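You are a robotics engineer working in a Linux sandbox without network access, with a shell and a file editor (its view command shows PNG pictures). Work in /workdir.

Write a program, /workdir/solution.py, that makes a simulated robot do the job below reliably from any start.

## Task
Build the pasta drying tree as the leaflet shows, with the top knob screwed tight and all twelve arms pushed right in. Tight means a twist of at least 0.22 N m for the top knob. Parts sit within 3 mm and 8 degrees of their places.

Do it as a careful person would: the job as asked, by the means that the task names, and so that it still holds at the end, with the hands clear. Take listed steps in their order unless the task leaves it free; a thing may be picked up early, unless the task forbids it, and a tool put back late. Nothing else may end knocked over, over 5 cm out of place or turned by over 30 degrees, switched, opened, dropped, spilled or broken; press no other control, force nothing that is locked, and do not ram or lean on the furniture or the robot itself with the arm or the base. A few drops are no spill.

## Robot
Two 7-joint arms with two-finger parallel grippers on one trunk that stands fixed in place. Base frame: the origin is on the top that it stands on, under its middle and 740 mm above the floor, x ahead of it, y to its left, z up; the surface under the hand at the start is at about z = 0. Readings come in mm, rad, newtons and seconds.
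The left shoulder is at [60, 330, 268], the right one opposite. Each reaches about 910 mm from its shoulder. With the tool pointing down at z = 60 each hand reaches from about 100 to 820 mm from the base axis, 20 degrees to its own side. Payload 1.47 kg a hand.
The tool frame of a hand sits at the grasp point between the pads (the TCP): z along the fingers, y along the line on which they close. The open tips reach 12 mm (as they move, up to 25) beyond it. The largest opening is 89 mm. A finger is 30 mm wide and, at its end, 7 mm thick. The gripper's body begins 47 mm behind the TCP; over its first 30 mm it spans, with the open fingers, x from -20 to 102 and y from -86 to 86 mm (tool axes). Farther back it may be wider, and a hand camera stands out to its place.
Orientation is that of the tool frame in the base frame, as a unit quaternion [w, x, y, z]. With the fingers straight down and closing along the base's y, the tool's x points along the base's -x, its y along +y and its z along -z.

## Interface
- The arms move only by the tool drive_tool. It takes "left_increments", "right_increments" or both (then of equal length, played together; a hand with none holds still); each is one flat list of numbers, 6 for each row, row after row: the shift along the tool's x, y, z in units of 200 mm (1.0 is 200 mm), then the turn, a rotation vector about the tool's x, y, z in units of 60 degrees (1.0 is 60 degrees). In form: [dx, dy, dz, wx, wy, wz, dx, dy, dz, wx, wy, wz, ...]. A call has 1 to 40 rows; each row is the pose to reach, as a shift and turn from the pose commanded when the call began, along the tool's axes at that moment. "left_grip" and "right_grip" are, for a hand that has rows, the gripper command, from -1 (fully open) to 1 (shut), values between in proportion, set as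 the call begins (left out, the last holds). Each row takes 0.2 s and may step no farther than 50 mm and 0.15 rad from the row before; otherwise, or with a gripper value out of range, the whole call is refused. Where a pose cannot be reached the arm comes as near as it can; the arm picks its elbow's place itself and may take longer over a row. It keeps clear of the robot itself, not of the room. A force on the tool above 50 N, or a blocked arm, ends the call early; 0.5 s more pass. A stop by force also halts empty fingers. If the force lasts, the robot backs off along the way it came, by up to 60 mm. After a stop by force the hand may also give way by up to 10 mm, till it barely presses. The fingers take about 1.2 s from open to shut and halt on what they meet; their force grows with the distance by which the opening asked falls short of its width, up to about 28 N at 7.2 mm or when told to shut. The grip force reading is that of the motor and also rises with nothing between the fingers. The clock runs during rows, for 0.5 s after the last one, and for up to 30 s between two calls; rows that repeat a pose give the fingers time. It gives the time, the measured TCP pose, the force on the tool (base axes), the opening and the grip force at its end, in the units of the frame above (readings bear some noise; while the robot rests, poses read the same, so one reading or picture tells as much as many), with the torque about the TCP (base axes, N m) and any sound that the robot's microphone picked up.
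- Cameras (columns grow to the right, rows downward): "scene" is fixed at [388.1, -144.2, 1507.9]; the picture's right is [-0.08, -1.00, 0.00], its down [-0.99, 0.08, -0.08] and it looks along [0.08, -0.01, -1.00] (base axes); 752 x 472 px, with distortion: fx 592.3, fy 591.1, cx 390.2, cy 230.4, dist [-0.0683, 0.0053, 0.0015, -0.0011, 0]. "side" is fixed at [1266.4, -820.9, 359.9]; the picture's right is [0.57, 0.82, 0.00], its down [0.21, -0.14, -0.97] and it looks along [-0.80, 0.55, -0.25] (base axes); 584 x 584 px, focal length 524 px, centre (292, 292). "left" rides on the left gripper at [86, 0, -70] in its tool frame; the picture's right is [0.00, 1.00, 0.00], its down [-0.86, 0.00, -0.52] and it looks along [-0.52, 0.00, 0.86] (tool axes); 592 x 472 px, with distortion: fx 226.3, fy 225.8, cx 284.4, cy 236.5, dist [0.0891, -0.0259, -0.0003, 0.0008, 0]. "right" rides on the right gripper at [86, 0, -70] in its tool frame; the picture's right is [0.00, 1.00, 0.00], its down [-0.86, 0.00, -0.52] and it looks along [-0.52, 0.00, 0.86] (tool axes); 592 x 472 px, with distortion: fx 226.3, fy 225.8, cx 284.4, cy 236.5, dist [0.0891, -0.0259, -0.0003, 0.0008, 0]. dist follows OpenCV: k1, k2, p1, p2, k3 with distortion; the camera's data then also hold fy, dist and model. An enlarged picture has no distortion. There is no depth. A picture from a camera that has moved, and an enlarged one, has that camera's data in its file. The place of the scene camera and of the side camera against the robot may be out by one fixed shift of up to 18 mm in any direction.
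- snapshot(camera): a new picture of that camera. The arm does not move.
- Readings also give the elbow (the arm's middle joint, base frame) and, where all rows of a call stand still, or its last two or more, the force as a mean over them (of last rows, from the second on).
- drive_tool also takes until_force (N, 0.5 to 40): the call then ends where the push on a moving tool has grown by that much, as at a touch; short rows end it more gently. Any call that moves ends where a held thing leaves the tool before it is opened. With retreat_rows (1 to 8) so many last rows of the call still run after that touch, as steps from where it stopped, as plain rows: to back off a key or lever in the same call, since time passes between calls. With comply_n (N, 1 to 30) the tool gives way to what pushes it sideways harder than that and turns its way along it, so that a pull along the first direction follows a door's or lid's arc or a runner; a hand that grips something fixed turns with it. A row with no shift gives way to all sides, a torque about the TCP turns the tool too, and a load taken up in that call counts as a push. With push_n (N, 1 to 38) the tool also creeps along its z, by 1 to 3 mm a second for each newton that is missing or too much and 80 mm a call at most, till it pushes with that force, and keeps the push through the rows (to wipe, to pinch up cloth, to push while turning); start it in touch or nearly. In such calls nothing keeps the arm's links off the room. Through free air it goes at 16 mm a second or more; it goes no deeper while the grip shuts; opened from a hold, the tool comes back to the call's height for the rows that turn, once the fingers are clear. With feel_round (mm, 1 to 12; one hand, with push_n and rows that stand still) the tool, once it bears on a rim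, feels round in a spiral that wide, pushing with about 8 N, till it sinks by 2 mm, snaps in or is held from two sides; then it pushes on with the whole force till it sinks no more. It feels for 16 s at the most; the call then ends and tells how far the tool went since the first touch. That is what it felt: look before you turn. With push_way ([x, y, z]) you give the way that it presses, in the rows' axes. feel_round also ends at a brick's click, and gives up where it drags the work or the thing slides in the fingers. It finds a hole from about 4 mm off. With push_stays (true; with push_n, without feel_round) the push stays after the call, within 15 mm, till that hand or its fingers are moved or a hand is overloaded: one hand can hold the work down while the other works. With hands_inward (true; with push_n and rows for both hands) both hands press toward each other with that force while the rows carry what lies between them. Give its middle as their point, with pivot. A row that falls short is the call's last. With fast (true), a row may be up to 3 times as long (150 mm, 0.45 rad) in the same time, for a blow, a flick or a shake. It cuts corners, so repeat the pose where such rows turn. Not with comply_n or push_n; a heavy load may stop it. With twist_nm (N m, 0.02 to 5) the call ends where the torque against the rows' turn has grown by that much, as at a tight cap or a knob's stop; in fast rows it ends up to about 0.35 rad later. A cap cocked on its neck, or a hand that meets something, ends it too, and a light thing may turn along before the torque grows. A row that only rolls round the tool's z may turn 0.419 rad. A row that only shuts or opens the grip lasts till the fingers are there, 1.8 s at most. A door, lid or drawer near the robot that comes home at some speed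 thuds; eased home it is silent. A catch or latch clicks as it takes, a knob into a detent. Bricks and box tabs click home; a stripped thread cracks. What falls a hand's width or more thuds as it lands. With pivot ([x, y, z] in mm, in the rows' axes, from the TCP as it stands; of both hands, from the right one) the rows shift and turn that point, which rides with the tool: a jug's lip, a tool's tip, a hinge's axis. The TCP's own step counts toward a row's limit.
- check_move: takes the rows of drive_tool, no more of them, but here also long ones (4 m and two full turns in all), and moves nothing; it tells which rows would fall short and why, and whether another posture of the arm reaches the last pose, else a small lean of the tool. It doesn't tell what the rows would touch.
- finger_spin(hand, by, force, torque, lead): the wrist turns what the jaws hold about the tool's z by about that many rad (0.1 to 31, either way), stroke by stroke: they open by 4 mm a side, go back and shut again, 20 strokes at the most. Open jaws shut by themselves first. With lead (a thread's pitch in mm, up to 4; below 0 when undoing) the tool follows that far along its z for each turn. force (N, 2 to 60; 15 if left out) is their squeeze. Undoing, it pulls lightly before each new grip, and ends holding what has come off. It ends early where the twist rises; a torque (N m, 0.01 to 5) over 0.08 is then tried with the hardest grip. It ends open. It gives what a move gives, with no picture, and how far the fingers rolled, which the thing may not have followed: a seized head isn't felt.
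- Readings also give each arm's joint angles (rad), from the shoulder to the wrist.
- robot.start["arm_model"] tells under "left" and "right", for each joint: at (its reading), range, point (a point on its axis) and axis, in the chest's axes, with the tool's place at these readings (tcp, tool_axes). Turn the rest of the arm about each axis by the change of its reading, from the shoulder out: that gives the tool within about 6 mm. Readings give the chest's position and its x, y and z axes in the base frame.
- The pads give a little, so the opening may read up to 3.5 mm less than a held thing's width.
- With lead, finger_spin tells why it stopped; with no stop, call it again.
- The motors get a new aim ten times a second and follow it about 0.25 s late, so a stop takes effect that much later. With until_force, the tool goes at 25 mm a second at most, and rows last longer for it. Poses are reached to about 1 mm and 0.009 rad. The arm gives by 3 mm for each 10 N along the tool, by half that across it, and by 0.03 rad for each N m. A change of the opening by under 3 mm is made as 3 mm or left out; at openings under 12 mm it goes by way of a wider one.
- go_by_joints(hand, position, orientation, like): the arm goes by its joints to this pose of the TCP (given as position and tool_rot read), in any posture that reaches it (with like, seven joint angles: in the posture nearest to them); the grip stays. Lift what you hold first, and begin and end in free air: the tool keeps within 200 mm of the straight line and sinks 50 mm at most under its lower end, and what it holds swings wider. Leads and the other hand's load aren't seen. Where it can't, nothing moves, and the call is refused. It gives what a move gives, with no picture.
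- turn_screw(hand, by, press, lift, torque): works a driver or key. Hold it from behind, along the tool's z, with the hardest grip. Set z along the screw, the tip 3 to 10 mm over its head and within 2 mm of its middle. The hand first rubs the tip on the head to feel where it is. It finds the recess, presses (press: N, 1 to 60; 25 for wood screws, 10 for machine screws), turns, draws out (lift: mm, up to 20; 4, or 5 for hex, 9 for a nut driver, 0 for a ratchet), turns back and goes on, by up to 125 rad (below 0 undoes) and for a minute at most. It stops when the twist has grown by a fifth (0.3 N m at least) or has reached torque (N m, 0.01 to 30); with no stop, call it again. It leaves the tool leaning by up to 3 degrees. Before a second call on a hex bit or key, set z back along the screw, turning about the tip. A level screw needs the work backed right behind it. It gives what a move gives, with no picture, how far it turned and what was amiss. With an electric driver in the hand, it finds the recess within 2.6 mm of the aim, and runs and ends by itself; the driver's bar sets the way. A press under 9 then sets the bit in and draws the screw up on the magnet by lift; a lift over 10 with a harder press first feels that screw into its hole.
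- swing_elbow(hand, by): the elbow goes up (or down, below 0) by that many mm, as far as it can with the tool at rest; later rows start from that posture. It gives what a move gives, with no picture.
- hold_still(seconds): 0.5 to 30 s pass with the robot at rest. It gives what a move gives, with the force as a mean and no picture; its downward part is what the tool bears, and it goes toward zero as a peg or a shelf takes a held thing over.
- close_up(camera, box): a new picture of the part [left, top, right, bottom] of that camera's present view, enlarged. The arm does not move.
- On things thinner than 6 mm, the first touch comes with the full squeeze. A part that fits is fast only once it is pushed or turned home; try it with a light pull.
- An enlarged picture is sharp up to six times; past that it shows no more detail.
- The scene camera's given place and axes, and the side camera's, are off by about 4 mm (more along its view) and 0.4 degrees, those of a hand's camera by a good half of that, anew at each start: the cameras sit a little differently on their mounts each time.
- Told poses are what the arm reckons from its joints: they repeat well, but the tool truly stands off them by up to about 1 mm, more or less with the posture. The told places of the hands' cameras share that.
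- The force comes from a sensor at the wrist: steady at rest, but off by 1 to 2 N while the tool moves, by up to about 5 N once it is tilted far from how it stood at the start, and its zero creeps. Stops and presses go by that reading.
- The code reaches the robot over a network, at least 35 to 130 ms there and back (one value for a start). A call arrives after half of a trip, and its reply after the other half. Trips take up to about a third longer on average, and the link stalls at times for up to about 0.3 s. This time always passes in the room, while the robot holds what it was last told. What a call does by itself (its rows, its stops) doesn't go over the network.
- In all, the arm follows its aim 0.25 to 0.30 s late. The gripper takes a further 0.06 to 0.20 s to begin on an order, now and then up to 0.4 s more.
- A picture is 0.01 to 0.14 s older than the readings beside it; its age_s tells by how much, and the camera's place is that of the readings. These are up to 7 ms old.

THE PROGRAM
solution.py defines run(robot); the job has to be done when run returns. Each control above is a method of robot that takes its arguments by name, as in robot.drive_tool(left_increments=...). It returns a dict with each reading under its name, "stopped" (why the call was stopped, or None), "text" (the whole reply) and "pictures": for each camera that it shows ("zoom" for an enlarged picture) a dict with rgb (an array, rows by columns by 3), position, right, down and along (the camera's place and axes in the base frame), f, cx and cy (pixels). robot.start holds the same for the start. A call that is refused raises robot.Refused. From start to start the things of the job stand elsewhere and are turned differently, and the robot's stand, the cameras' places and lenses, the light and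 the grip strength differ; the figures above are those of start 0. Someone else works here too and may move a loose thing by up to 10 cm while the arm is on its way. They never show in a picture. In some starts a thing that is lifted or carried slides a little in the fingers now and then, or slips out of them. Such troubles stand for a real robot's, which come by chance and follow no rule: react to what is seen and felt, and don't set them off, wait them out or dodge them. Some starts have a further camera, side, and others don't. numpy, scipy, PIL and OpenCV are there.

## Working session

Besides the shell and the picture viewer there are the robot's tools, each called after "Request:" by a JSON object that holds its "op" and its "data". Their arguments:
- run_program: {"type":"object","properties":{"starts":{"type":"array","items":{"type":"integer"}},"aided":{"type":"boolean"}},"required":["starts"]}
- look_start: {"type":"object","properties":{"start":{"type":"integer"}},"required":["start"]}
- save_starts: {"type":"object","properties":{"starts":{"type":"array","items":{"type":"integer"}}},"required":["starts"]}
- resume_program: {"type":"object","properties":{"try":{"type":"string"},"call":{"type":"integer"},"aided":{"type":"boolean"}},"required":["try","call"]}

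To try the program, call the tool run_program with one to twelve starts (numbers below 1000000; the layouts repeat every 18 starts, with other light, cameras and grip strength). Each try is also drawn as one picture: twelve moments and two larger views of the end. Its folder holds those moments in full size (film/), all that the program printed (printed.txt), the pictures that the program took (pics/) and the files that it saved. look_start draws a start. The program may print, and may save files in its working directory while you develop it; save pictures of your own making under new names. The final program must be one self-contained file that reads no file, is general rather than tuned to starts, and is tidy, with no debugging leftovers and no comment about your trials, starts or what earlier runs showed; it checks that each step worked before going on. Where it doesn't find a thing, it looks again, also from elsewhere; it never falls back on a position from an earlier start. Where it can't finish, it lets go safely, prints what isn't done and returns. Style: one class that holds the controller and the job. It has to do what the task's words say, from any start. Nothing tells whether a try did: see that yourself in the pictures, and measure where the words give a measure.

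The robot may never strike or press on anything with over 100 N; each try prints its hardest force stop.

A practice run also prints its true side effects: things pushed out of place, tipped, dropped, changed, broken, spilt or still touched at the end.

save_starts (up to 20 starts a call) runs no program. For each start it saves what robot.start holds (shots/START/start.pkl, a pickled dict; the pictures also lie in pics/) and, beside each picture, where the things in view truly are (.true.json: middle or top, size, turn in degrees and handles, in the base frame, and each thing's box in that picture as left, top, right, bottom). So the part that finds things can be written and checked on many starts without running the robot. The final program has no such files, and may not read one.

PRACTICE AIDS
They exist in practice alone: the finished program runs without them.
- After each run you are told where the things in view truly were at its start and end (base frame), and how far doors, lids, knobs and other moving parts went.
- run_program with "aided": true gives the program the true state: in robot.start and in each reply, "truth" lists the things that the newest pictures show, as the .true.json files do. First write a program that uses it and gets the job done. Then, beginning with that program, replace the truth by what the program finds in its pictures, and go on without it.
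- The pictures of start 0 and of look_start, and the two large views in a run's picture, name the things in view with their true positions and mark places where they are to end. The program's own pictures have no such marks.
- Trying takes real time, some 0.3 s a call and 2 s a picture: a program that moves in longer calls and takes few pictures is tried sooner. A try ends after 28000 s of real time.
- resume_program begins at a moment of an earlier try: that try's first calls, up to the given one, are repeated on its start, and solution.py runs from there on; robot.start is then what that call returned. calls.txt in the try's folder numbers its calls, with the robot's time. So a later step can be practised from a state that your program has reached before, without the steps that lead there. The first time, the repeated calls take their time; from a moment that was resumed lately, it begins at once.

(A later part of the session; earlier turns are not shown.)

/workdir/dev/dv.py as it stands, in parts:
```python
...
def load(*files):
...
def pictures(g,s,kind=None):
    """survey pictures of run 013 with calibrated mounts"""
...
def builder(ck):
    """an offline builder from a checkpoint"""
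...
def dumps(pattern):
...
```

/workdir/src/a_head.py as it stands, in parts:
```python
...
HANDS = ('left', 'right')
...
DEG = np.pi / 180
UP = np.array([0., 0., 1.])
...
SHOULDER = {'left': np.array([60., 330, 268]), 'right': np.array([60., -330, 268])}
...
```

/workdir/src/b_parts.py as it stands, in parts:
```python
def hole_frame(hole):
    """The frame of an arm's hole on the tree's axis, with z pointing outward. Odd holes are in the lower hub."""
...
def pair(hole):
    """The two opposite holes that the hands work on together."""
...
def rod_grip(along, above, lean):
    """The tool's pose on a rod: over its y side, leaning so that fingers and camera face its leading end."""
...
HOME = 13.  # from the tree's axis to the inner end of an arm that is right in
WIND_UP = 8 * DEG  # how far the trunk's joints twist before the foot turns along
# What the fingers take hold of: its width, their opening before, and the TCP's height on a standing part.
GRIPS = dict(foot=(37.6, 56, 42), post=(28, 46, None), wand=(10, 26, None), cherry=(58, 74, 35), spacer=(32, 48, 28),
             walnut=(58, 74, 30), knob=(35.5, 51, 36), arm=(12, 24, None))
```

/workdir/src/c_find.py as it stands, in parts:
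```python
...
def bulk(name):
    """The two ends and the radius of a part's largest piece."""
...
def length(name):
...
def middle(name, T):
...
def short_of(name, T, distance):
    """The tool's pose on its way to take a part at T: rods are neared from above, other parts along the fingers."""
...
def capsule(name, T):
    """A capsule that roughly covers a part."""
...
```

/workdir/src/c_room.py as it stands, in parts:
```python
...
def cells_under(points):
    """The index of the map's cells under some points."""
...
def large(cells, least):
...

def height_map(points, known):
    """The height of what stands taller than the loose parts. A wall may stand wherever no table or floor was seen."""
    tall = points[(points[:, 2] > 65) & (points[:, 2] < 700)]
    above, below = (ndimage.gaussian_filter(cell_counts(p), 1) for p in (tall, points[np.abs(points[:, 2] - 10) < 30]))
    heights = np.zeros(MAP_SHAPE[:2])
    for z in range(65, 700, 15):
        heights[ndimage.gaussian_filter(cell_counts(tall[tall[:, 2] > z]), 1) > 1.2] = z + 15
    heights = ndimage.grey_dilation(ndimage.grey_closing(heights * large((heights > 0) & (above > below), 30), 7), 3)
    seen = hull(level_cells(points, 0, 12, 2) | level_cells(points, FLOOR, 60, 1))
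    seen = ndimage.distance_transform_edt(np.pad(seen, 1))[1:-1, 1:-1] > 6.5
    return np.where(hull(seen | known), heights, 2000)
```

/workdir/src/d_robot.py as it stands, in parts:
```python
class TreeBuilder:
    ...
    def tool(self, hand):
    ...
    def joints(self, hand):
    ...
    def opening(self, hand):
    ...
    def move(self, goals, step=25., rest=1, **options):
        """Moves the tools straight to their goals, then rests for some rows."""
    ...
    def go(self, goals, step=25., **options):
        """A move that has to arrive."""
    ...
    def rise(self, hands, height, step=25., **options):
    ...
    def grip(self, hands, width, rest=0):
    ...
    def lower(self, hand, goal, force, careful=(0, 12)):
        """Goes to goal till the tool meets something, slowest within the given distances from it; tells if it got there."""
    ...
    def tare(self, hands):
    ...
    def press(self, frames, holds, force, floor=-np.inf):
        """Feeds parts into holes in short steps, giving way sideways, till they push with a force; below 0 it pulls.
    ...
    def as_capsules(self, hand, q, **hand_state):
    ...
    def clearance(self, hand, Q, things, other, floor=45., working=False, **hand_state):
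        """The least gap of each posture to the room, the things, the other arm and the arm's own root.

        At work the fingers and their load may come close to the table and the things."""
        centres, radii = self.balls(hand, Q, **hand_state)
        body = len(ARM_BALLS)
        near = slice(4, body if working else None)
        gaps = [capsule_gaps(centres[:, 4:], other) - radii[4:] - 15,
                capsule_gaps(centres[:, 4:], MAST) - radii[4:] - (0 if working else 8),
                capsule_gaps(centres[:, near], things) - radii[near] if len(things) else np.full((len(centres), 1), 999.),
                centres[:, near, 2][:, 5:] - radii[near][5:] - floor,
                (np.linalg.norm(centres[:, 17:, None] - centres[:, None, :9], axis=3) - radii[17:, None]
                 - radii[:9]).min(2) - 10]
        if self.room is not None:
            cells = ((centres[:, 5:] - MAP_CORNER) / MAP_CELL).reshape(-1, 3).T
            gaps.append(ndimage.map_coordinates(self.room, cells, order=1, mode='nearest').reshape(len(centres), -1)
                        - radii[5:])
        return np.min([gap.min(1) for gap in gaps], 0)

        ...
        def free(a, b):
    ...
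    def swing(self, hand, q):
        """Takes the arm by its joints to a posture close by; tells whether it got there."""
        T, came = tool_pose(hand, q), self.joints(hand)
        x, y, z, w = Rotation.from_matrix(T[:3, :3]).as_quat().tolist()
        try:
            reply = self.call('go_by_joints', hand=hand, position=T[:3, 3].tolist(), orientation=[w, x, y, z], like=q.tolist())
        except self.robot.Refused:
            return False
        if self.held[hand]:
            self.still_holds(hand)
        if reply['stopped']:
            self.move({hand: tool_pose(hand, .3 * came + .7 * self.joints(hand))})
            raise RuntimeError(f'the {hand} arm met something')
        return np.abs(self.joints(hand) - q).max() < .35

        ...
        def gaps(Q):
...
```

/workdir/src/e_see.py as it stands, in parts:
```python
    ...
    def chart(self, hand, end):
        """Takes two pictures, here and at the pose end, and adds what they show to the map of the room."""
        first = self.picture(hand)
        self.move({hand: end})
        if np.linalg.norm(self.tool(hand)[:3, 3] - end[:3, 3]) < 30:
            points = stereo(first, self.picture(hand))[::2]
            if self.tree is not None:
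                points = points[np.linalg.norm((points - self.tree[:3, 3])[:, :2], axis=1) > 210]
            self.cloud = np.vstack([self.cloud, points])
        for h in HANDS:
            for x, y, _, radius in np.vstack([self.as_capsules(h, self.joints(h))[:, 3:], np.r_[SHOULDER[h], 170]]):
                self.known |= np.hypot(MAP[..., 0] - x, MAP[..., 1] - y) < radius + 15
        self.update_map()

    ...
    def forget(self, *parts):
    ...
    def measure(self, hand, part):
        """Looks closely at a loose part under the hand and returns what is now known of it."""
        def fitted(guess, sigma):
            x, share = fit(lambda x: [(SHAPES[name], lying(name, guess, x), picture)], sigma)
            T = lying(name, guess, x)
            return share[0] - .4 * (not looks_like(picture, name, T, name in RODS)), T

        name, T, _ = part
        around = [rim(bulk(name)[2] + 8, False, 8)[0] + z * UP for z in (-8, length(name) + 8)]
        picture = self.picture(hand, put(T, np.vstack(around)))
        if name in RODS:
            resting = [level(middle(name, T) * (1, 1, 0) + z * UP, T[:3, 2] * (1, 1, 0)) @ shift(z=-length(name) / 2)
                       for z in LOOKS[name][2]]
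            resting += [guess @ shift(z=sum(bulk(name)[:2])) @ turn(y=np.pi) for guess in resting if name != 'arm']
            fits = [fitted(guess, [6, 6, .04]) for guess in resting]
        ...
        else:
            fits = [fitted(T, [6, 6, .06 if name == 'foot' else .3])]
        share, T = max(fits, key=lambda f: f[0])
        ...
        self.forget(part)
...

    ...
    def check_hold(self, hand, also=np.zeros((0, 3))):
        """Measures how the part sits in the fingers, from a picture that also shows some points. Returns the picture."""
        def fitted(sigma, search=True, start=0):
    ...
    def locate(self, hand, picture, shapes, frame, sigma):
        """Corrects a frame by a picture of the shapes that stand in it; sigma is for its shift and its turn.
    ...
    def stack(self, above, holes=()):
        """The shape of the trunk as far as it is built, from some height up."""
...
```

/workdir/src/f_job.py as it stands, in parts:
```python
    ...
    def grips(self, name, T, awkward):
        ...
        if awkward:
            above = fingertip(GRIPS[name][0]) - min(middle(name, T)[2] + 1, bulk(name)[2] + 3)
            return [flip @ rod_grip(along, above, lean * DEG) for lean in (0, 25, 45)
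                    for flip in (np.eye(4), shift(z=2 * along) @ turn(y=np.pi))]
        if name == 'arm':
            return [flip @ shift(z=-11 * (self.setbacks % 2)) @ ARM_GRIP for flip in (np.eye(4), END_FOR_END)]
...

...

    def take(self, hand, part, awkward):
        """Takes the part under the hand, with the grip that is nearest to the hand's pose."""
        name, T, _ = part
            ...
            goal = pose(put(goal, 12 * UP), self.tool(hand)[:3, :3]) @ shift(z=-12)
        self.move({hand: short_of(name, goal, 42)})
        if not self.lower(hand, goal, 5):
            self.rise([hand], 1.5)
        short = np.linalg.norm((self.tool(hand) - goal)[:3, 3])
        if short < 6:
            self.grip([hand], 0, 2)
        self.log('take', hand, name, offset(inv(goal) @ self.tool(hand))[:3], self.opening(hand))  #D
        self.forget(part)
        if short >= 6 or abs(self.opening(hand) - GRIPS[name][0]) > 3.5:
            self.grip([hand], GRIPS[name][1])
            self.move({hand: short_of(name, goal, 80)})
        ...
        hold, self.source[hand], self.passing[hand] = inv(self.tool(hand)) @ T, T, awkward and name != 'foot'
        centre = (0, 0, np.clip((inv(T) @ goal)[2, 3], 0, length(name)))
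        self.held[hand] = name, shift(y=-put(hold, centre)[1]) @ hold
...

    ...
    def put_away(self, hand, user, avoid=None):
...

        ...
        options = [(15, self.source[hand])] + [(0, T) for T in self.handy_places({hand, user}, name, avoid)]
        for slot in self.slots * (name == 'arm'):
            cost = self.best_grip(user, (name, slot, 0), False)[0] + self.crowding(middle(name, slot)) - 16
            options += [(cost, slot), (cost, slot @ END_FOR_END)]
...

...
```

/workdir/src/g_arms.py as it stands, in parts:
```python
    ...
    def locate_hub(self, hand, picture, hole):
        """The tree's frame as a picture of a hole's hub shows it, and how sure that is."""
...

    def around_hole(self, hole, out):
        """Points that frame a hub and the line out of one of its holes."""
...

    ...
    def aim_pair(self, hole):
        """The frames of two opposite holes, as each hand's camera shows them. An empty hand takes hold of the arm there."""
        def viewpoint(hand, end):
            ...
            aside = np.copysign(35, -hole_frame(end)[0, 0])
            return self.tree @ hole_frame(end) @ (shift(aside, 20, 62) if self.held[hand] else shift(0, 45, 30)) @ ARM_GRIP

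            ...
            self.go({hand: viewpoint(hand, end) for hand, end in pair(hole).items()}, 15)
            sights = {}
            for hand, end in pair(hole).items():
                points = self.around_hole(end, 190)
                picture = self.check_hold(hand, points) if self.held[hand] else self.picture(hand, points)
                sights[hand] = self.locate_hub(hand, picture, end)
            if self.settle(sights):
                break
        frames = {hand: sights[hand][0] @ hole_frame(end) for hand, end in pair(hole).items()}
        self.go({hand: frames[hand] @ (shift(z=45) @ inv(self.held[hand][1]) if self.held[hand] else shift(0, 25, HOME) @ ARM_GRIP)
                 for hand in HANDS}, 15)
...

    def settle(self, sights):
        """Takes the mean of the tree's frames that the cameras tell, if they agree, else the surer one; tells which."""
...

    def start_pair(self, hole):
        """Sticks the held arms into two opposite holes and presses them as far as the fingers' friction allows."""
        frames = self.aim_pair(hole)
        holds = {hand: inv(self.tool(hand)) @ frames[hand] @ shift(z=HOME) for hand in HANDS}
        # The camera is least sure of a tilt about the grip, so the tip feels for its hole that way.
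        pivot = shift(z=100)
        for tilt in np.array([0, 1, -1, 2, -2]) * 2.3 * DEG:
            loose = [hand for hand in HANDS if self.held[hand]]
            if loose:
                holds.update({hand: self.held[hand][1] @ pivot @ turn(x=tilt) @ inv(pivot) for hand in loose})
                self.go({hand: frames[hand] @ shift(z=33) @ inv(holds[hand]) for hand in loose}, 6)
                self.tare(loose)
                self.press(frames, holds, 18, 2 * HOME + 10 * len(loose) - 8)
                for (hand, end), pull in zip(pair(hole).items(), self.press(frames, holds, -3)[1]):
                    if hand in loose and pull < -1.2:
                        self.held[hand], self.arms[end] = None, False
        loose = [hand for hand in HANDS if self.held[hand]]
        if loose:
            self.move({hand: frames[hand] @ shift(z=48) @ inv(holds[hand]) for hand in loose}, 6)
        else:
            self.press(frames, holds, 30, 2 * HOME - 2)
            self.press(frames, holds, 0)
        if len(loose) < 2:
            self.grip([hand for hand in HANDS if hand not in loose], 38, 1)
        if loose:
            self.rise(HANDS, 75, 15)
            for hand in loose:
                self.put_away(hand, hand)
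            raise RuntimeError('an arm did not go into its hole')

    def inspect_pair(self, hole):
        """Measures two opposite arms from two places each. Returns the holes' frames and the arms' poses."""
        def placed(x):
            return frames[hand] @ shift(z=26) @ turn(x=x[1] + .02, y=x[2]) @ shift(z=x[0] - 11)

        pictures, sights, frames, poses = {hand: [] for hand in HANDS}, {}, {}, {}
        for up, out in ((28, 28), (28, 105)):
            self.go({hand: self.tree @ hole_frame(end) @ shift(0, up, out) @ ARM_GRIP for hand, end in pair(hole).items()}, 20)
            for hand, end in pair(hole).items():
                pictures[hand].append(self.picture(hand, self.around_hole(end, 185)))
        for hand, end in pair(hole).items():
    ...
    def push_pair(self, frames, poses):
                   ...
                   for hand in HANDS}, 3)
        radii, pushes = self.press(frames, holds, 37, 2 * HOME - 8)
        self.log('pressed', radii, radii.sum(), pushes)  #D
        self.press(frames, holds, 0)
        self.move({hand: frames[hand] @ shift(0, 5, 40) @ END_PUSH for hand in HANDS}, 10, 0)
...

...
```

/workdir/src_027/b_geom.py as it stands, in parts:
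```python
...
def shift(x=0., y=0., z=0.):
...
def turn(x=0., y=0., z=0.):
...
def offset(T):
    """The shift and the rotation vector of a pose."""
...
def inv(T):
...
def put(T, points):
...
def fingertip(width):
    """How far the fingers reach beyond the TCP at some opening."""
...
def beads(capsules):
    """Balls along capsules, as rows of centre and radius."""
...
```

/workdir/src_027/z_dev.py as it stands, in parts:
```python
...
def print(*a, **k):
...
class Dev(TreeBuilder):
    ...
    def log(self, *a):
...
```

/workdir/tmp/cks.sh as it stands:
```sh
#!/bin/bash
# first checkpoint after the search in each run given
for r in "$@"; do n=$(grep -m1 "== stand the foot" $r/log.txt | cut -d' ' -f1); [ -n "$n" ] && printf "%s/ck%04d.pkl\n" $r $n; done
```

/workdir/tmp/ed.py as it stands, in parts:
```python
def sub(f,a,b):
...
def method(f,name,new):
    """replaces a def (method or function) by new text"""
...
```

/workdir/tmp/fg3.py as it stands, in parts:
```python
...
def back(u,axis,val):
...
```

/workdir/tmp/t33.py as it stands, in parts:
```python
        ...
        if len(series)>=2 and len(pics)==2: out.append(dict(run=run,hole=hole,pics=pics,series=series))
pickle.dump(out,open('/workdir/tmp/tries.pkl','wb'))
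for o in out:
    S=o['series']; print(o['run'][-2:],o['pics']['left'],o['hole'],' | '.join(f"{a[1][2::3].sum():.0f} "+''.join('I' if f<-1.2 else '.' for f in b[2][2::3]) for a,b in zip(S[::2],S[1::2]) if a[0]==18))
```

```bash
cd /workdir; cat tmp/t38.py; grep -h "left the tool" runs/028_*/log.txt | cut -c1-220 | head; grep -h -B1 -A1 "pressed" runs/028_start86/log.txt | cut -c1-150 | tail -30; python3 tmp/pr.py 028_start86 880 1000 | cut -c1-220 | head -40
```

```text
import sys; sys.path.insert(0,'/workdir/dev')
from dv import *
import subprocess
cks=subprocess.run('tmp/cks.sh runs/027_start* runs/028_start*',shell=True,capture_output=True,text=True).stdout.split()
cks+=[sorted(glob.glob(r+'/ck*.pkl'))[-1] for r in sorted(glob.glob('runs/028_start*'))]
for ck in cks:
    b,G=builder(ck); H=G.height_map(b.cloud,b.known|True)
    lab,n=G.ndimage.label(H>0); P=b.cloud[(b.cloud[:,2]>35)&(b.cloud[:,2]<700)]; l=lab[G.cells_under(P)]
    out=[]
    for i in range(1,n+1):
        Q=P[l==i]
        if len(Q): out.append(f"{Q[:,:2].mean(0).round().astype(int).tolist()} n{len(Q)} c{(lab==i).sum()} z{np.percentile(Q[:,2],[3,25,75,97]).round().astype(int).tolist()}")
    print(ck[5:],' | '.join(out))
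175 262   ! go_by_joints stopped (right hand): the held thing left the tool
369 608   ! go_by_joints heard: thud | stopped (right hand): the held thing left the tool
408 611   ! go_by_joints stopped (right hand): the held thing left the tool
421 632   ! go_by_joints heard: thud | stopped (right hand): the held thing left the tool
445 665   ! go_by_joints stopped (right hand): the held thing left the tool
1545 2116   ! go_by_joints heard: thud | hardest press of base, trunk or arm so far: 142 N | stopped (right hand): the held thing left the tool
956 1405 pressed [10.82 19.38] 30.2 [38.59 38.27]
956 1405     0 [-0.9 -3.2 10.8 -0.8  0.5 19.4] [-0.6 -0.1  0.  -0.4 -0.1  0.1] [-0.3 -1.4 38.6 -0.1 -1.3 38.3]
--
995 1448     37 [-1.4 -1.8 11.7  0.1  0.1 15.7] [-0.1  0.2 -0.   0.  -0.3  0. ] [-0.6 -1.2 36.8  0.1 -1.9 36.7]
995 1448 pressed [11.66 15.7 ] 27.36 [36.8  36.65]
995 1448     0 [-1.4 -1.8 11.7  0.1  0.1 15.7] [-0.1  0.2 -0.   0.  -0.3  0. ] [-0.6 -1.2 36.8  0.1 -1.9 36.7]
--
1024 1482     37 [-2.1 -2.8  9.9 -0.9  0.3 17.3] [-0.4  0.4 -0.1 -0.4 -0.1  0.1] [-0.8 -0.6 37.8 -0.1 -1.8 37.9]
1024 1482 pressed [ 9.9  17.34] 27.24 [37.78 37.89]
1024 1482     0 [-2.1 -2.8  9.9 -0.9  0.3 17.3] [-0.4  0.4 -0.1 -0.4 -0.1  0.1] [-0.8 -0.6 37.8 -0.1 -1.8 37.9]
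--
1063 1524     37 [-0.8 -3.  11.3  0.3  0.7 15.1] [-0.5 -0.  -0.   0.  -0.3 -0.1] [-0.9 -0.2 38.2  0.  -0.7 37.8]
1063 1524 pressed [11.3  15.08] 26.39 [38.17 37.77]
1063 1524     0 [-0.8 -3.  11.3  0.3  0.7 15.1] [-0.5 -0.  -0.   0.  -0.3 -0.1] [-0.9 -0.2 38.2  0.  -0.7 37.8]
--
1091 1556     37 [-0.1 -1.9 12.2  0.2  0.2 14.9] [-0.2 -0.1 -0.1 -0.3 -0.2  0.2] [-0.4 -0.1 37.5 -0.5 -1.6 37.2]
1091 1556 pressed [12.22 14.87] 27.09 [37.46 37.15]
1091 1556     0 [-0.1 -1.9 12.2  0.2  0.2 14.9] [-0.2 -0.1 -0.1 -0.3 -0.2  0.2] [-0.4 -0.1 37.5 -0.5 -1.6 37.2]
--
1130 1599     37 [-1.1 -1.9 10.7  0.4  0.9 14.7] [-0.3  0.3 -0.1 -0.1 -0.1  0.1] [-0.8 -0.5 38.3 -0.3 -1.4 37.5]
1130 1599 pressed [10.71 14.66] 25.37 [38.31 37.52]
1130 1599     0 [-1.1 -1.9 10.7  0.4  0.9 14.7] [-0.3  0.3 -0.1 -0.1 -0.1  0.1] [-0.8 -0.5 38.3 -0.3 -1.4 37.5]
--
1158 1630     37 [-1.3 -3.4 11.   0.3  0.5 13.9] [-0.5  0.   0.1 -0.2 -0.3 -0.1] [-0.3 -0.3 37.   0.3 -1.2 36.4]
1158 1630 pressed [11.01 13.9 ] 24.9 [37.   36.41]
1158 1630     0 [-1.3 -3.4 11.   0.3  0.5 13.9] [-0.5  0.   0.1 -0.2 -0.3 -0.1] [-0.3 -0.3 37.   0.3 -1.2 36.4]
--
1199 1676     37 [-1.5 -2.4 10.9 -0.3  1.1 13.7] [-0.4  0.2  0.2  0.  -0.1  0.1] [-0.5 -0.5 38.6  0.3 -1.5 37.6]
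1199 1676 pressed [10.92 13.72] 24.64 [38.6  37.61]
1199 1676     0 [-1.5 -2.4 10.9 -0.3  1.1 13.7] [-0.4  0.2  0.2  0.  -0.1  0.1] [-0.5 -0.5 38.6  0.3 -1.5 37.6]
880 F 18 45.9:2 45.8:8 45.9:12 45.8:16 45.6:19 | end [21.9 23.7] side [ 1.8  2.4  1.5 -1.4]
886    F -3 end [23.9 21.6] [-5.1 -4.6]
889 F 30 45.4:6 45.3:11 45.2:16 45.0:19 43.5:21 41.6:23 36.7:22 34.8:23 33.6:26 31.1:28 22.8:22 | end [10.4 12.4] side [ 1.3 -1.7  1.3  0.2]
901    F 0 end [12.  10.9] [ 0. -0.]
911 1352 locate left [-0.4 -0.45 -0.51] [-0.01 -0.41 0.1 ] [0.93 0.1 0.74 0.47 0.55 0.77 0.65 0.22 0.3 ]
911 1352 inspect left [13.01 -1.3 0.98] [0.9 0.88 0.89 0.82]
911 1352 locate right [ 0.31 1.33 -1.03] [-0.61 0.29 -0.24] [0.51 0.87 0.4 0.93 0.2 0.2 0.38 0.38 0.71]
911 1352 inspect right [22.19 0.89 0.36] [0.91 0.65 0.76 0.62]
914 F 4 -2.8:3 -2.7:4 | end [-1.1 -1.6] side [ 0.1  0.3 -0.   0.6]
919 F 37 32.5:3 32.2:9 32.0:12 31.6:17 31.6:21 31.4:25 30.5:28 30.3:34 30.1:38 | end [11.7 18.4] side [-0.1 -0.5 -0.2 -1.1]
927 1373 pressed [11.69 18.39] 30.07 [38.64 37.93]
927    F 0 end [13.4 18.1] [0.3 0. ]
940 1385 locate left [-0.83 -1.48 -0.55] [ 0.62 -0.83 1.41] [0.9 0.05 0.77 0.34 0.86 0.71 0.3 0.85 0.53]
940 1385 inspect left [13.81 -0.37 1.16] [0.88 0.91 0.96 0.8 ]
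940 1385 locate right [ 0.62 0.6 -0.84] [-0.74 0.48 0.54] [0.52 0.7 0.45 0.88 0.46 0.25 0.56 0.28 0.72]
940 1385 inspect right [20.37 0.56 -2.42] [0.88 0.63 0.78 0.64]
943 F 4 -2.9:6 | end [-1.6 -1.3] side [-0.1  0.6  0.3 -0.2]
949 F 37 31.6:6 31.1:11 31.0:14 30.5:19 30.3:25 30.1:29 30.0:34 30.2:38 | end [10.8 19.4] side [-0.3 -1.4 -0.1 -1.3]
956 1405 pressed [10.82 19.38] 30.2 [38.59 38.27]
956    F 0 end [13.  19.9] [0.3 0.3]
969 1418 locate left [-0.1 -0.81 -0.67] [ 0.28 -0.86 1.02] [0.92 0.1 0.87 0.35 0.74 0.74 0.25 0.83 0.44]
969 1418 inspect left [13.02 -2.14 1.81] [0.94 0.86 0.94 0.78]
969 1418 locate right [ 0.29 0.05 -0.89] [ 0.09 -0.15 -0.11] [0.74 0.84 0.45 0.91 0.61 0.1 0.88 0.55 0.05]
969 1418 inspect right [18.83 0.85 -1.93] [0.91 0.78 0.82 0.63]
Could not push in 4 arms: two arms are not right in
970 1420 == push in 4 arms cpu 44 real 2249 mem 354
970 1420 pair 8 -75 0.98
979 1428 locate left [-0.05 -0.24 -0.44] [ 0.02 -0.97 0.84] [0.92 0.2 0.76 0.23 0.7 0.7 0.3 0.89 0.48]
979 1428 inspect left [13.4 -1.06 1.52] [0.92 0.86 0.91 0.84]
979 1428 locate right [ 0.12 0.53 -0.74] [ 0.16 -0.17 -0.52] [0.82 0.92 0.5 0.8 0.62 0.1 0.87 0.5 0.11]
979 1428 inspect right [18.87 0.94 -1.99] [0.88 0.84 0.94 0.65]
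982 F 4 -3.1:3 -3.2:5 | end [-1.7 -1.5] side [-0.   0.1  0.1 -0.1]
987 F 37 28.8:4 28.7:8 28.4:12 28.1:19 28.1:22 28.0:27 27.8:31 27.6:36 27.4:37 | end [11.7 15.7] side [-0.6 -1.2  0.1 -1.9]
995 1448 pressed [11.66 15.7 ] 27.36 [36.8 36.65]
995    F 0 end [13.6 17.1] [-0.2 -0.2]
```

```bash
cd /workdir; rm -rf src_028; cp -r src src_028; cat > tmp/e40.py <<'E'
import sys; sys.path.insert(0,'/workdir/tmp')
from ed import *
# 3 awkward grips
sub('f_job',"""            above = fingertip(GRIPS[name][0]) - min(middle(name, T)[2] + 1, bulk(name)[2] + 3)
            return [flip @ rod_grip(along, above, lean * DEG) for lean in (0, 25, 45)
                    for flip in (np.eye(4), shift(z=2 * along) @ turn(y=np.pi))]
""","""            below = min(middle(name, T)[2] + 1, bulk(name)[2] + 3)
            return [flip @ rod_grip(along, fingertip(GRIPS[name][0]) * np.cos(lean) + 12 * np.sin(lean) - below, lean)
                    for lean in np.array((0, 25, 45)) * DEG for flip in (np.eye(4), shift(z=2 * along) @ turn(y=np.pi))]
""")
sub('f_job',"""        self.move({hand: short_of(name, goal, 42)})
        if not self.lower(hand, goal, 5):
            self.rise([hand], 1.5)
        short = np.linalg.norm((self.tool(hand) - goal)[:3, 3])
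        if short < 6:
            self.grip([hand], 0, 2)
        self.log('take', hand, name, offset(inv(goal) @ self.tool(hand))[:3], self.opening(hand))  #D
        self.forget(part)
        if short >= 6 or abs(self.opening(hand) - GRIPS[name][0]) > 3.5:
""","""        # A rack's rail beside a stray arm may stop the fingers; then they try farther along it.
        tries = [(0, 6)] + [(32, 6), (-32, 6), (55, 6), (-55, 6), (0, 9)] * (awkward and name == 'arm')
        there = any(self.straddle(hand, name, shift(*along * T[:3, 2]) @ goal, leeway) for along, leeway in tries)
        if there:
            self.grip([hand], 0, 2)
        self.log('take', hand, name, offset(inv(goal) @ self.tool(hand))[:3], self.opening(hand))  #D
        self.forget(part)
        if not there or abs(self.opening(hand) - GRIPS[name][0]) > 3.5:
""")
sub('f_job',"""    def take(self, hand, part, awkward):
""","""    def straddle(self, hand, name, goal, leeway):
        \"\"\"Brings the open fingers round a part; tells whether they came near enough to goal. If not, they draw back.\"\"\"
        self.move({hand: short_of(name, goal, 42)})
        if not self.lower(hand, goal, 5):
            self.rise([hand], 1.5)
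        there = np.linalg.norm((self.tool(hand) - goal)[:3, 3]) < leeway
        if not there:
            self.move({hand: short_of(name, goal, 42)}, rest=0)
        return there

    def take(self, hand, part, awkward):
""")
sub('f_job',"""        centre = (0, 0, np.clip((inv(T) @ goal)[2, 3], 0, length(name)))""",
"""        centre = (0, 0, np.clip(inv(hold)[2, 3], 0, length(name)))""")
sub('f_job',"""        for slot in self.slots * (name == 'arm'):
""","""        between_rails = name == 'arm' and abs(put(inv(hold), 18 * UP)[2] - 75) < 28
        for slot in self.slots * bool(between_rails):
""")
# 4 wall
sub('e_see',"""np.vstack([self.as_capsules(h, self.joints(h))[:, 3:], np.r_[SHOULDER[h], 170]])""",
"""np.vstack([self.as_capsules(h, self.joints(h))[8:, 3:], np.r_[SHOULDER[h], 130]])""")
sub('d_robot',"""            gaps.append(ndimage.map_coordinates(self.room, cells, order=1, mode='nearest').reshape(len(centres), -1)
                        - radii[5:])
""","""            free = ndimage.map_coordinates(self.room, cells, order=1, mode='nearest').reshape(len(centres), -1) - radii[5:]
            free[:, :2] *= 3  # next to the shoulder a small gap is enough
            gaps.append(free)
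""")
# 6
sub('e_see',"""fits = [fitted(T, [6, 6, .06 if name == 'foot' else .3])]""","""fits = [fitted(T, [6, 6, .06] if name == 'foot' else [6, 6, .3, 1.2])]""")
# 7
sub('d_robot',"""        if reply['stopped']:
            self.move({hand: tool_pose""","""        if reply['stopped'] and 'left the tool' not in reply['text']:
            self.move({hand: tool_pose""")
# 5
sub('c_room',"""def height_map(points, known):""","""def solid(cells, points):
    \"\"\"The groups of cells that have points at several heights, or very many: stray matches float at one height.\"\"\"
    groups, count = ndimage.label(ndimage.binary_dilation(cells, iterations=2))
    layers = np.histogram2d(groups[cells_under(points)], points[:, 2], [np.arange(count + 2), np.arange(35, 700, 20)])[0]
    return cells & (((layers > 10).sum(1) >= 4) | (layers.sum(1) > 1000))[groups]


def height_map(points, known):""")
sub('c_room',"""    heights = ndimage.grey_dilation(ndimage.grey_closing(heights * large((heights > 0) & (above > below), 30), 7), 3)
""","""    heights *= solid(large((heights > 0) & (above > below), 30), points)
    heights = ndimage.grey_dilation(ndimage.grey_closing(heights, 7), 3)
""")
E
python3 tmp/e40.py && export OMP_NUM_THREADS=1 && timeout 550 python3 tmp/t38.py | cut -c1-260
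```

```text
027_start54/ck0053.pkl [-532, 36] n300 c61 z[40, 67, 112, 149] | [-204, -121] n699 c64 z[38, 69, 120, 144] | [13, -509] n851 c58 z[50, 167, 300, 337] | [399, -670] n34361 c1149 z[45, 91, 190, 260]
027_start55/ck0057.pkl [-252, 47] n791 c64 z[114, 218, 323, 343] | [-191, 418] n8783 c520 z[45, 114, 326, 367] | [-55, -626] n19138 c744 z[45, 101, 190, 243] | [-95, 881] n2928 c119 z[42, 86, 184, 192]
027_start56/ck0055.pkl [-336, 884] n2899 c221 z[41, 103, 188, 258] | [-391, 680] n730 c199 z[46, 79, 116, 143] | [-410, -231] n711 c63 z[39, 78, 181, 209] | [-303, 340] n8260 c389 z[42, 76, 141, 183] | [-165, -552] n8753 c408 z[39, 59, 110, 155]
027_start59/ck0032.pkl [-167, -323] n2508 c135 z[43, 107, 225, 272] | [372, -629] n23528 c634 z[44, 85, 162, 191]
027_start61/ck0024.pkl [342, -634] n13096 c569 z[46, 86, 163, 194]
027_start63/ck0042.pkl [-225, 517] n4871 c398 z[46, 118, 242, 363] | [-148, -394] n7115 c621 z[45, 98, 199, 248]
027_start64/ck0051.pkl [-284, -107] n1366 c114 z[40, 87, 142, 161] | [-85, -477] n3100 c133 z[44, 84, 282, 361] | [320, -649] n30725 c1164 z[44, 87, 186, 264]
027_start66/ck0053.pkl [-235, -127] n303 c87 z[40, 64, 132, 185] | [20, -514] n3009 c168 z[44, 208, 364, 395] | [441, -657] n24512 c737 z[44, 97, 204, 263]
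027_start70/ck0048.pkl [-335, -238] n1303 c70 z[67, 144, 235, 267] | [368, -932] n3488 c197 z[39, 252, 364, 367] | [518, -700] n26714 c798 z[47, 119, 240, 263]
027_start71/ck0060.pkl [-144, -425] n3386 c275 z[40, 180, 362, 391] | [329, -637] n24900 c843 z[45, 87, 172, 256]
028_start72/ck0063.pkl [-538, 27] n382 c63 z[44, 86, 190, 221] | [-222, -199] n6882 c388 z[46, 111, 206, 293] | [374, -647] n22558 c990 z[44, 90, 170, 363]
028_start75/ck0068.pkl [-229, -163] n7411 c313 z[42, 102, 194, 291] | [418, -686] n32613 c1527 z[45, 90, 228, 324]
028_start76/ck0031.pkl [-214, -274] n1052 c64 z[54, 164, 280, 307] | [433, -675] n19960 c635 z[45, 88, 174, 228]
028_start78/ck0028.pkl [13, -511] n911 c64 z[47, 105, 223, 257] | [514, -674] n15696 c729 z[45, 92, 204, 257]
028_start80/ck0064.pkl [-511, 29] n336 c61 z[37, 91, 182, 202] | [-221, -85] n3152 c141 z[54, 110, 153, 188] | [55, -542] n3011 c172 z[41, 133, 277, 314] | [418, -649] n21778 c744 z[43, 86, 176, 253]
028_start82/ck0022.pkl [-299, -107] n1648 c247 z[41, 70, 136, 176] | [319, -639] n16541 c689 z[44, 86, 178, 260]
028_start83/ck0080.pkl [-276, -95] n7772 c399 z[40, 81, 157, 390] | [-175, -319] n2529 c135 z[41, 113, 290, 367] | [391, -689] n30748 c1453 z[46, 96, 235, 363]
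028_start85/ck0070.pkl [-253, -105] n4025 c304 z[40, 73, 145, 193] | [-140, -354] n1966 c65 z[52, 150, 271, 321] | [130, -626] n1550 c128 z[40, 319, 359, 379] | [404, -899] n3772 c223 z[43, 180, 361, 366] | [538, -686] n26491 c803 z[48, 98, 222, 264]
028_start86/ck0023.pkl [-212, -82] n1270 c117 z[41, 93, 155, 196] | [8, -494] n522 c85 z[38, 67, 129, 172] | [420, -644] n16810 c843 z[47, 102, 224, 260]
028_start87/ck0029.pkl [175, -669] n816 c71 z[195, 264, 361, 362] | [437, -683] n18072 c865 z[46, 105, 216, 262]
028_start72/ck1834.pkl [-538, 27] n382 c63 z[44, 86, 190, 221] | [-222, -199] n6882 c388 z[46, 111, 206, 293] | [374, -647] n22558 c990 z[44, 90, 170, 363]
028_start75/ck1809.pkl [-604, 332] n2405 c55 z[39, 80, 174, 198] | [-238, -143] n15500 c418 z[41, 95, 161, 273] | [408, -672] n59485 c1497 z[45, 90, 213, 276]
028_start76/ck1108.pkl [-214, -274] n1052 c64 z[54, 164, 280, 307] | [96, -592] n2770 c187 z[41, 76, 167, 260] | [429, -671] n29468 c655 z[44, 88, 174, 233]
028_start78/ck0955.pkl [-251, -248] n1428 c154 z[41, 87, 164, 216] | [352, -853] n824 c163 z[50, 163, 195, 223] | [515, -667] n51557 c765 z[43, 81, 191, 258]
028_start80/ck1353.pkl [-468, -18] n854 c119 z[38, 81, 166, 199] | [-254, -238] n4320 c106 z[38, 78, 239, 398] | [-219, -83] n12491 c153 z[43, 94, 150, 184] | [-102, -395] n1049 c94 z[38, 72, 327, 398] | [90, -584] n4009 c76 z[44, 175, 359, 369] | [423, -657] 
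028_start82/ck1832.pkl [-299, -107] n1648 c247 z[41, 70, 136, 176] | [325, -652] n28541 c775 z[45, 88, 190, 262]
028_start83/ck1181.pkl [-266, -96] n22366 c470 z[41, 90, 156, 358] | [-298, 196] n223 c62 z[361, 387, 424, 436] | [-157, -337] n7136 c179 z[40, 115, 353, 366] | [372, -677] n165119 c1739 z[47, 105, 236, 293] | [38, 0] n262 c88 z[92, 105, 148, 353]
028_start85/ck1346.pkl [-530, 30] n1492 c73 z[44, 108, 272, 315] | [-244, -101] n19334 c355 z[41, 84, 151, 216] | [-116, -384] n7680 c227 z[42, 138, 357, 397] | [10, -512] n1836 c68 z[41, 97, 299, 354] | [312, -803] n9213 c226 z[41, 100, 331, 391] | [524, -659
028_start86/ck1387.pkl [-545, 30] n143 c46 z[40, 60, 114, 235] | [-457, -44] n459 c56 z[38, 50, 115, 164] | [-252, -147] n10892 c385 z[41, 87, 168, 286] | [-31, -464] n1973 c126 z[40, 70, 181, 386] | [427, -679] n46003 c1235 z[45, 102, 229, 263]
028_start87/ck2158.pkl [-216, -69] n2496 c109 z[39, 64, 142, 185] | [428, -671] n19922 c894 z[45, 93, 209, 261]
```

```bash
cd /workdir; cat > tmp/e41.py <<'E'
import sys; sys.path.insert(0,'/workdir/tmp')
from ed import *
sub('b_parts',"""WIND_UP =""","""RIM = 29.  # from the tree's axis to the mouths of the holes
# Where an arm's tip is tried, across and up from where the camera shows its hole.
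TAPS = [(0, 0), (0, 2.3), (0, -2.3), (2, 1.2), (-2, 1.2), (0, 4.6), (2, -1.2), (-2, -1.2), (2, 3.5), (-2, 3.5), (0, -4.6),
        (2, -3.5), (-2, -3.5), (0, 6.9), (4, 0), (-4, 0)]
WIND_UP =""")
sub('g_arms',"""    def around_hole(self, hole, out):""","""    def locate_hole(self, hand, picture, tree, hole):
        \"\"\"The frame of a hole, from its hub alone: the arms, which have some play, only hide parts of it.\"\"\"
        hub = shift(z=hole_frame(hole)[2, 3])
        rods = np.array([capsule('arm', tree @ hole_frame(h) @ shift(z=HOME + 12)) for h in self.arms]).reshape(-1, 7)
        shape = self.stack(hub[2, 3] - 20, [h for h in range(hole % 2, 12, 2) if h not in self.arms])
        picture = dict(picture, blockers=np.vstack([picture['blockers'], beads(rods + [0, 0, 0, 0, 0, 0, 2])]))
        frame = self.locate(hand, picture, [(shape, inv(hub))], tree @ hub, [1.5, 1.5, .5, .01, .01, .05])[0]
        return frame @ inv(hub) @ hole_frame(hole)

    def around_hole(self, hole, out):""")
sub('g_arms',"shift(aside, 20, 62)","shift(aside, 35, 45)")
sub('g_arms',"""            sights = {}
            for hand, end in pair(hole).items():
                points = self.around_hole(end, 190)
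                picture = self.check_hold(hand, points) if self.held[hand] else self.picture(hand, points)
                sights[hand] = self.locate_hub(hand, picture, end)
            if self.settle(sights):
                break
        frames = {hand: sights[hand][0] @ hole_frame(end) for hand, end in pair(hole).items()}
""","""            pictures = {hand: self.check_hold(hand, self.around_hole(end, 60)) if self.held[hand]
                        else self.picture(hand, self.around_hole(end, 190)) for hand, end in pair(hole).items()}
            sights = {hand: self.locate_hub(hand, pictures[hand], end) for hand, end in pair(hole).items()}
            if self.settle(sights):
                break
        frames = {hand: self.locate_hole(hand, pictures[hand], sights[hand][0], end) if self.held[hand]
                  else sights[hand][0] @ hole_frame(end) for hand, end in pair(hole).items()}
""")
method('g_arms','start_pair','''
    def start_pair(self, hole):
        """Sticks the held arms into two opposite holes and presses them as far as the fingers' friction allows.

        The hub floats between the two hands, so only the sum of their distances from it tells whether a tip went in."""
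        frames = self.aim_pair(hole)
        holds = {hand: inv(self.tool(hand)) @ frames[hand] @ shift(z=HOME) for hand in HANDS}
        loose = [hand for hand in HANDS if self.held[hand]]
        apart = RIM + (RIM if len(loose) == 2 else HOME)
        for across, up in TAPS:
            holds.update({hand: self.held[hand][1] @ turn(x=-up / 200) @ shift(-across, -up) for hand in loose})
            self.go({hand: frames[hand] @ shift(z=RIM + 4 if hand in loose else min(apart - RIM, 24)) @ inv(holds[hand])
                     for hand in HANDS}, 6)
            self.tare(loose)
            felt = dict(frames)
            reached = self.press(felt, holds, 10, apart - 5)[0].sum()
            self.log('tap', across, up, loose, apart, reached)  #D
            if reached > apart - 3.2:
                self.press(felt, holds, 0)
                continue
            reached = self.press(felt, holds, 18, 2 * HOME + 10 * len(loose) - 8)[0].sum()
            for (hand, end), pull in zip(pair(hole).items(), self.press(felt, holds, -3)[1]):
                if hand in loose and pull < -1.2:
                    self.held[hand], self.arms[end], frames[hand] = None, False, felt[hand]
            loose, apart = [hand for hand in HANDS if self.held[hand]], max(reached + .8, RIM + HOME - 1)
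            self.log('entered', loose, reached)  #D
            if not loose:
                break
        if loose:
            self.move({hand: frames[hand] @ shift(z=48 if hand in loose else min(apart - RIM, 24)) @ inv(holds[hand])
                       for hand in HANDS}, 6)
        else:
            self.press(frames, holds, 30, 2 * HOME - 2)
            self.press(frames, holds, 0)
        if len(loose) < 2:
            self.grip([hand for hand in HANDS if hand not in loose], 38, 1)
        if loose:
            self.rise(HANDS, 75, 15)
            self.passing.update(dict.fromkeys(loose, self.setbacks % 2 == 1))
            raise RuntimeError('an arm did not go into its hole')
''')
sub('g_arms',"""        radii, pushes = self.press(frames, holds, 37, 2 * HOME - 8)
        self.log('pressed', radii, radii.sum(), pushes)  #D
""","""        for force in (37, 45):
            radii, pushes = self.press(frames, holds, force, 2 * HOME - 8)
            self.log('pressed', radii, radii.sum(), pushes)  #D
            if radii.sum() < 2 * HOME - 2:
                break
""")
E
python3 tmp/e41.py; cat > tmp/t41.py <<'E'
import sys; sys.path.insert(0,'/workdir/dev')
from dv import *
T=pickle.load(open('tmp/tries.pkl','rb')); B={}
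for o in T:
    run=o['run']
    if run not in B: B={run:builder(sorted(glob.glob(run+'/ck*.pkl'))[-1])}
    b,G=B[run]; b.log=lambda *a:None; S=o['series']
    res=' '.join(f"{a[1][2::3].sum():.0f}"+''.join('I' if f<-1.2 else '.' for f in c[2][2::3]) for a,c in zip(S[::2],S[1::2]) if a[0]==18)
    out=[]
    for hand,end in G.pair(o['hole']).items():
        p=next(dumps(run.split('/')[-1]+f"/pic{o['pics'][hand]:04d}.pkl"),None)
        if p is None or not p['held']: out.append(' '*22); continue
        b.tree,b.arms,b.fitted=p['tree'],p['arms'],p['fitted']; b.held[hand]=p['held']; b.tool=lambda h:p['tool']
        if len(p['ents'])>1: b.held[hand]=('arm',G.inv(p['tool'])@p['ents'][0][0][1]) if len(p['ents'][0])==1 else p['held']
        tree=b.locate_hub(hand,p,end)[0]; F=b.locate_hole(hand,p,tree,end); F0=tree@G.hole_frame(end)
        d=G.put(G.inv(F0)@F,29*G.UP)-29*G.UP
        out.append(' '.join(f'{v:5.1f}' for v in d)+f' {np.degrees(G.offset(G.inv(F0)@F)[4]):4.1f}')
    print(run[-2:],str(o['pics']['left']).rjust(4),str(o['hole']).rjust(2),' | '.join(out),'|',res,flush=True)
E
export OMP_NUM_THREADS=1; timeout 570 python3 tmp/t41.py
```

```text
72  302 11  -0.1  -0.2  -0.1 -0.1 |  -0.0  -0.1  -0.0 -0.1 | 46II
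72  493  1  -0.1  -0.0  -0.0 -0.1 |  -0.0  -0.2  -0.2  0.1 | 35II
72  613  9   0.0  -0.1  -0.0  0.1 |   0.1   0.0  -0.1  0.4 | 37II
72  729 10   1.3  -0.1  -0.0  2.7 |   1.8  -0.3  -0.4  3.3 | 58II
72  848  8   1.1  -0.0  -0.3  2.6 |   1.5  -0.1  -0.5  3.1 | 58.. 58.. 58.. 58.. 58..
72 1004  8   0.9  -0.0  -0.6  2.2 |   1.4  -0.1  -0.6  3.0 | 50I. 50I. 50I. 50I. 49I.
72 1134  8                        |   0.8  -0.2  -0.0  2.0 | 42I. 42I. 42I. 42I. 42I.
72 1314  8                        |   0.9  -0.2  -0.4  1.9 | 41I. 41I. 41I. 40I. 40I.
72 1500  8                        |   0.9  -0.2  -0.6  2.3 | 41I. 41I. 40I. 41I. 40I.
72 1671  8                        |   1.1  -0.2  -0.5  1.9 | 41I. 41I. 41I. 41I. 40I.
72 1848  8                        |   1.0  -0.2  -0.2  2.1 | 41I. 41I. 41I. 41I. 41I.
75  334 11  -0.0  -0.1  -0.1  0.0 |   0.0  -0.2  -0.1  0.0 | 45II
75  457  1  -0.1  -0.0  -0.1 -0.1 |  -0.2  -0.2  -0.2 -0.3 | 44.I 44.I 38II
75  660  3  -0.1  -0.1   0.0  0.0 |   0.2  -0.0  -0.0  0.4 | 37II
75  801  4  -0.3  -0.1  -0.3 -0.8 |  -0.3   0.0  -0.3 -1.0 | 53I. 53I. 53I. 53I. 52I.
75  944  4                        |  -0.2   0.0  -0.3 -1.0 | 42I. 42I. 28I. 42I. 41I.
75 1123  4                        |  -0.2  -0.0  -0.4 -0.6 | 42I. 42I. 26I. 42I. 42I.
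75 1318  4                        |  -0.3  -0.0  -0.4 -0.9 | 42I. 42I. 27I. 42I. 42I.
75 1487  4                        |  -0.3  -0.1  -0.5 -0.8 | 41I. 41I. 27.. 41I. 41I.
75 1677  4                        |  -0.1  -0.0  -0.4 -0.4 | 41I. 41I. 27I. 42.. 41..
75 1838  4                        |  -0.0  -0.0  -0.4 -0.5 | 28.. 42.. 27.. 27.. 27..
76  359  9  -0.1  -0.2  -0.1 -0.0 |   0.0  -0.4  -0.2 -0.1 | 50I. 50II
76  514 11  -0.1  -0.1  -0.1 -0.1 |   0.4  -0.2  -0.2  1.1 | 58.. 43.I 36II
76  704  1   0.1  -0.1  -0.1  0.5 |  -0.1  -0.1  -0.0  0.3 | 37II
76  829  2  -0.1  -0.2  -0.3 -0.0 |   0.2  -0.3  -0.3  0.3 | 50I. 44II
76 1008  0  -0.0  -0.2   0.9 -0.6 |   0.4  -0.3  -0.2  0.9 | 38II
76 1174 10   0.1  -0.1   0.2 -0.1 |   0.3  -0.1   0.1  1.4 | 47II
78  309  3   0.0  -0.2  -0.2 -0.0 |  -0.1  -0.3  -0.2 -0.0 | 38II
78  432  1  -0.1  -0.2  -0.2 -0.5 |   0.1  -0.1  -0.0  0.0 | 38II
78  546 11  -0.1  -0.1  -0.2 -0.1 |   0.0  -0.0  -0.1  0.1 | 36II
78  648  0  -0.2  -0.2  -0.2 -0.6 |   0.1  -0.2  -0.3  0.1 | 46II
78  788 10  -0.1   0.0  -0.2  0.6 |   0.5  -0.2  -0.2  1.0 | 44II
80  394  1   0.0  -0.2  -0.1 -0.0 |  -0.1  -0.1  -0.1 -0.1 | 47II
80  538 11   0.0  -0.1  -0.2  0.3 |   0.2  -0.1  -0.0  0.4 | 36II
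80  662  9   0.0  -0.1   0.0 -0.0 |  -0.0  -0.0   0.0  0.1 | 46II
80  826 10   0.1  -0.1  -0.2  1.2 |   0.9  -0.0  -0.3  1.9 | 44.I 43.I 32II
80 1057  8   0.7  -0.1  -0.3  1.3 |   0.7  -0.1   0.0  1.7 | 45II
82  292  1  -0.0  -0.1  -0.1 -0.0 |  -0.1  -0.2  -0.1 -0.1 | 46II
82  461  3  -0.0   0.1   0.0  0.1 |  -0.0  -0.3  -0.2  0.2 | 37II
82  647  5  -0.1   0.0   0.0 -0.0 |  -0.0  -0.2  -0.0  0.0 | 42.I 33II
82  789  4  -0.1  -0.1  -0.1 -0.2 |  -0.2  -0.0  -0.3 -0.4 | 42.I 42.I 42.I 41.I 26.I
82  974  4  -0.1  -0.0  -0.1 -0.0 |                        | 42.I 42.I 27.I 42.I 42.I
82 1147  4   0.1  -0.1  -0.2  0.2 |                        | 43.I 43.I 28.I 43.I 42.I
82 1317  4   0.1  -0.1  -0.2  0.4 |                        | 42.I 42.I 28.I 42.I 42.I
82 1485  4   0.1  -0.2  -0.3  0.2 |                        | 43.I 43.I 42.I 42.I 27.I
82 1661  4   0.0  -0.1  -0.2  0.1 |                        | 41.I 41.I 40.I 41.I 40.I
82 1847  4   0.1  -0.1  -0.1  0.5 |                        | 42.I 43.I 27.I 43.I 42.I
83  513  3  -0.0  -0.1  -0.0 -0.1 |  -0.1  -0.2  -0.1 -0.1 | 37II
83  629  5  -0.1  -0.1  -0.1 -0.5 |  -0.1  -0.1  -0.1 -0.3 | 37II
83  767  7   0.4  -0.1  -0.1  1.1 |  -0.3  -0.1   0.0 -0.4 | 47.I 44.I 34II
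83  992  6  -0.1  -0.1  -0.2 -0.1 |  -0.1  -0.0  -0.2  0.0 | 37II
83 1116  8  -0.0  -0.1  -0.1 -0.2 |  -0.1   0.0   0.0  0.4 | 47II
83 1271 10   0.2  -0.1   0.1  0.4 |   0.1   0.0  -0.3  0.5 | 47II
85  315  9  -0.1  -0.1  -0.1 -0.1 |  -0.0  -0.2  -0.1 -0.2 | 37II
85  446  7   0.1  -0.1  -0.1  0.4 |   0.1  -0.1  -0.0  0.1 | 46II
85  565  5  -0.1  -0.2  -0.1 -0.2 |   0.0   0.0  -0.0  0.2 | 54.I 53.I 53.I 53.I 52.I
85  705  5  -0.2  -0.0  -0.0 -0.2 |                        | 43.I 44.I 28II
85  898  6   0.2  -0.1  -0.3  0.4 |   0.3  -0.3  -0.1  0.7 | 37II
85 1053  4   0.4  -0.2  -0.4  1.0 |   0.8  -0.0  -0.1  1.3 | 38II
86  321  1   0.0  -0.1  -0.1 -0.0 |  -0.1  -0.2  -0.2 -0.0 | 46II
86  448 11   0.1   0.0  -0.0  0.3 |   0.3  -0.2  -0.1  0.6 | 37II
86  590  9  -0.0  -0.0   0.0  0.2 |   0.0  -0.1  -0.1  0.1 | 46II
86  729 10   0.2  -0.1  -0.2  0.7 |   0.6   0.0  -0.6  1.7 | 46II
86  873  8   0.1  -0.1   0.0  0.1 |   0.8  -0.1   0.2  1.3 | 46II
87  285  1   0.0  -0.2  -0.1 -0.1 |  -0.1  -0.2  -0.1 -0.1 | 43.I 43.I 27II
87  478 11  -0.0  -0.1  -0.2  0.1 |   0.1  -0.2  -0.1  0.3 | 36II
87  645  9  -0.0  -0.1   0.1 -0.1 |  -0.0  -0.0   0.1 -0.2 | 37II
87  790  8   0.2  -0.2  -0.6  0.4 |   0.7   0.0  -0.5  1.6 | 59.. 59.. 49I. 48I. 48I.
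87  944  8                        |   0.4  -0.1  -0.3  1.3 | 42I. 42I. 41I. 41I. 40I.
87 1110  8                        |   0.3  -0.1  -0.1  1.3 | 41I. 41I. 41I. 41I. 28II
87 1402  6   0.1  -0.3  -0.0  0.3 |   1.1  -0.1   0.7  0.9 | 47II
87 1621  4  -0.0  -0.1   0.1  0.2 |   0.6   0.1  -0.2  1.8 | 52I. 48I. 45I. 43I. 43I.
87 1811  4                        |   1.1  -0.1   0.8  1.2 | 45I. 45I. 45I. 45I. 45I.
87 1993  4                        |   0.4  -0.0   0.3  0.6 | 44I. 44I. 44I. 43I. 44I.
87 2173  4                        |   0.3  -0.0   0.4  0.3 | 27I. 41I. 40I. 41I. 40I.
```

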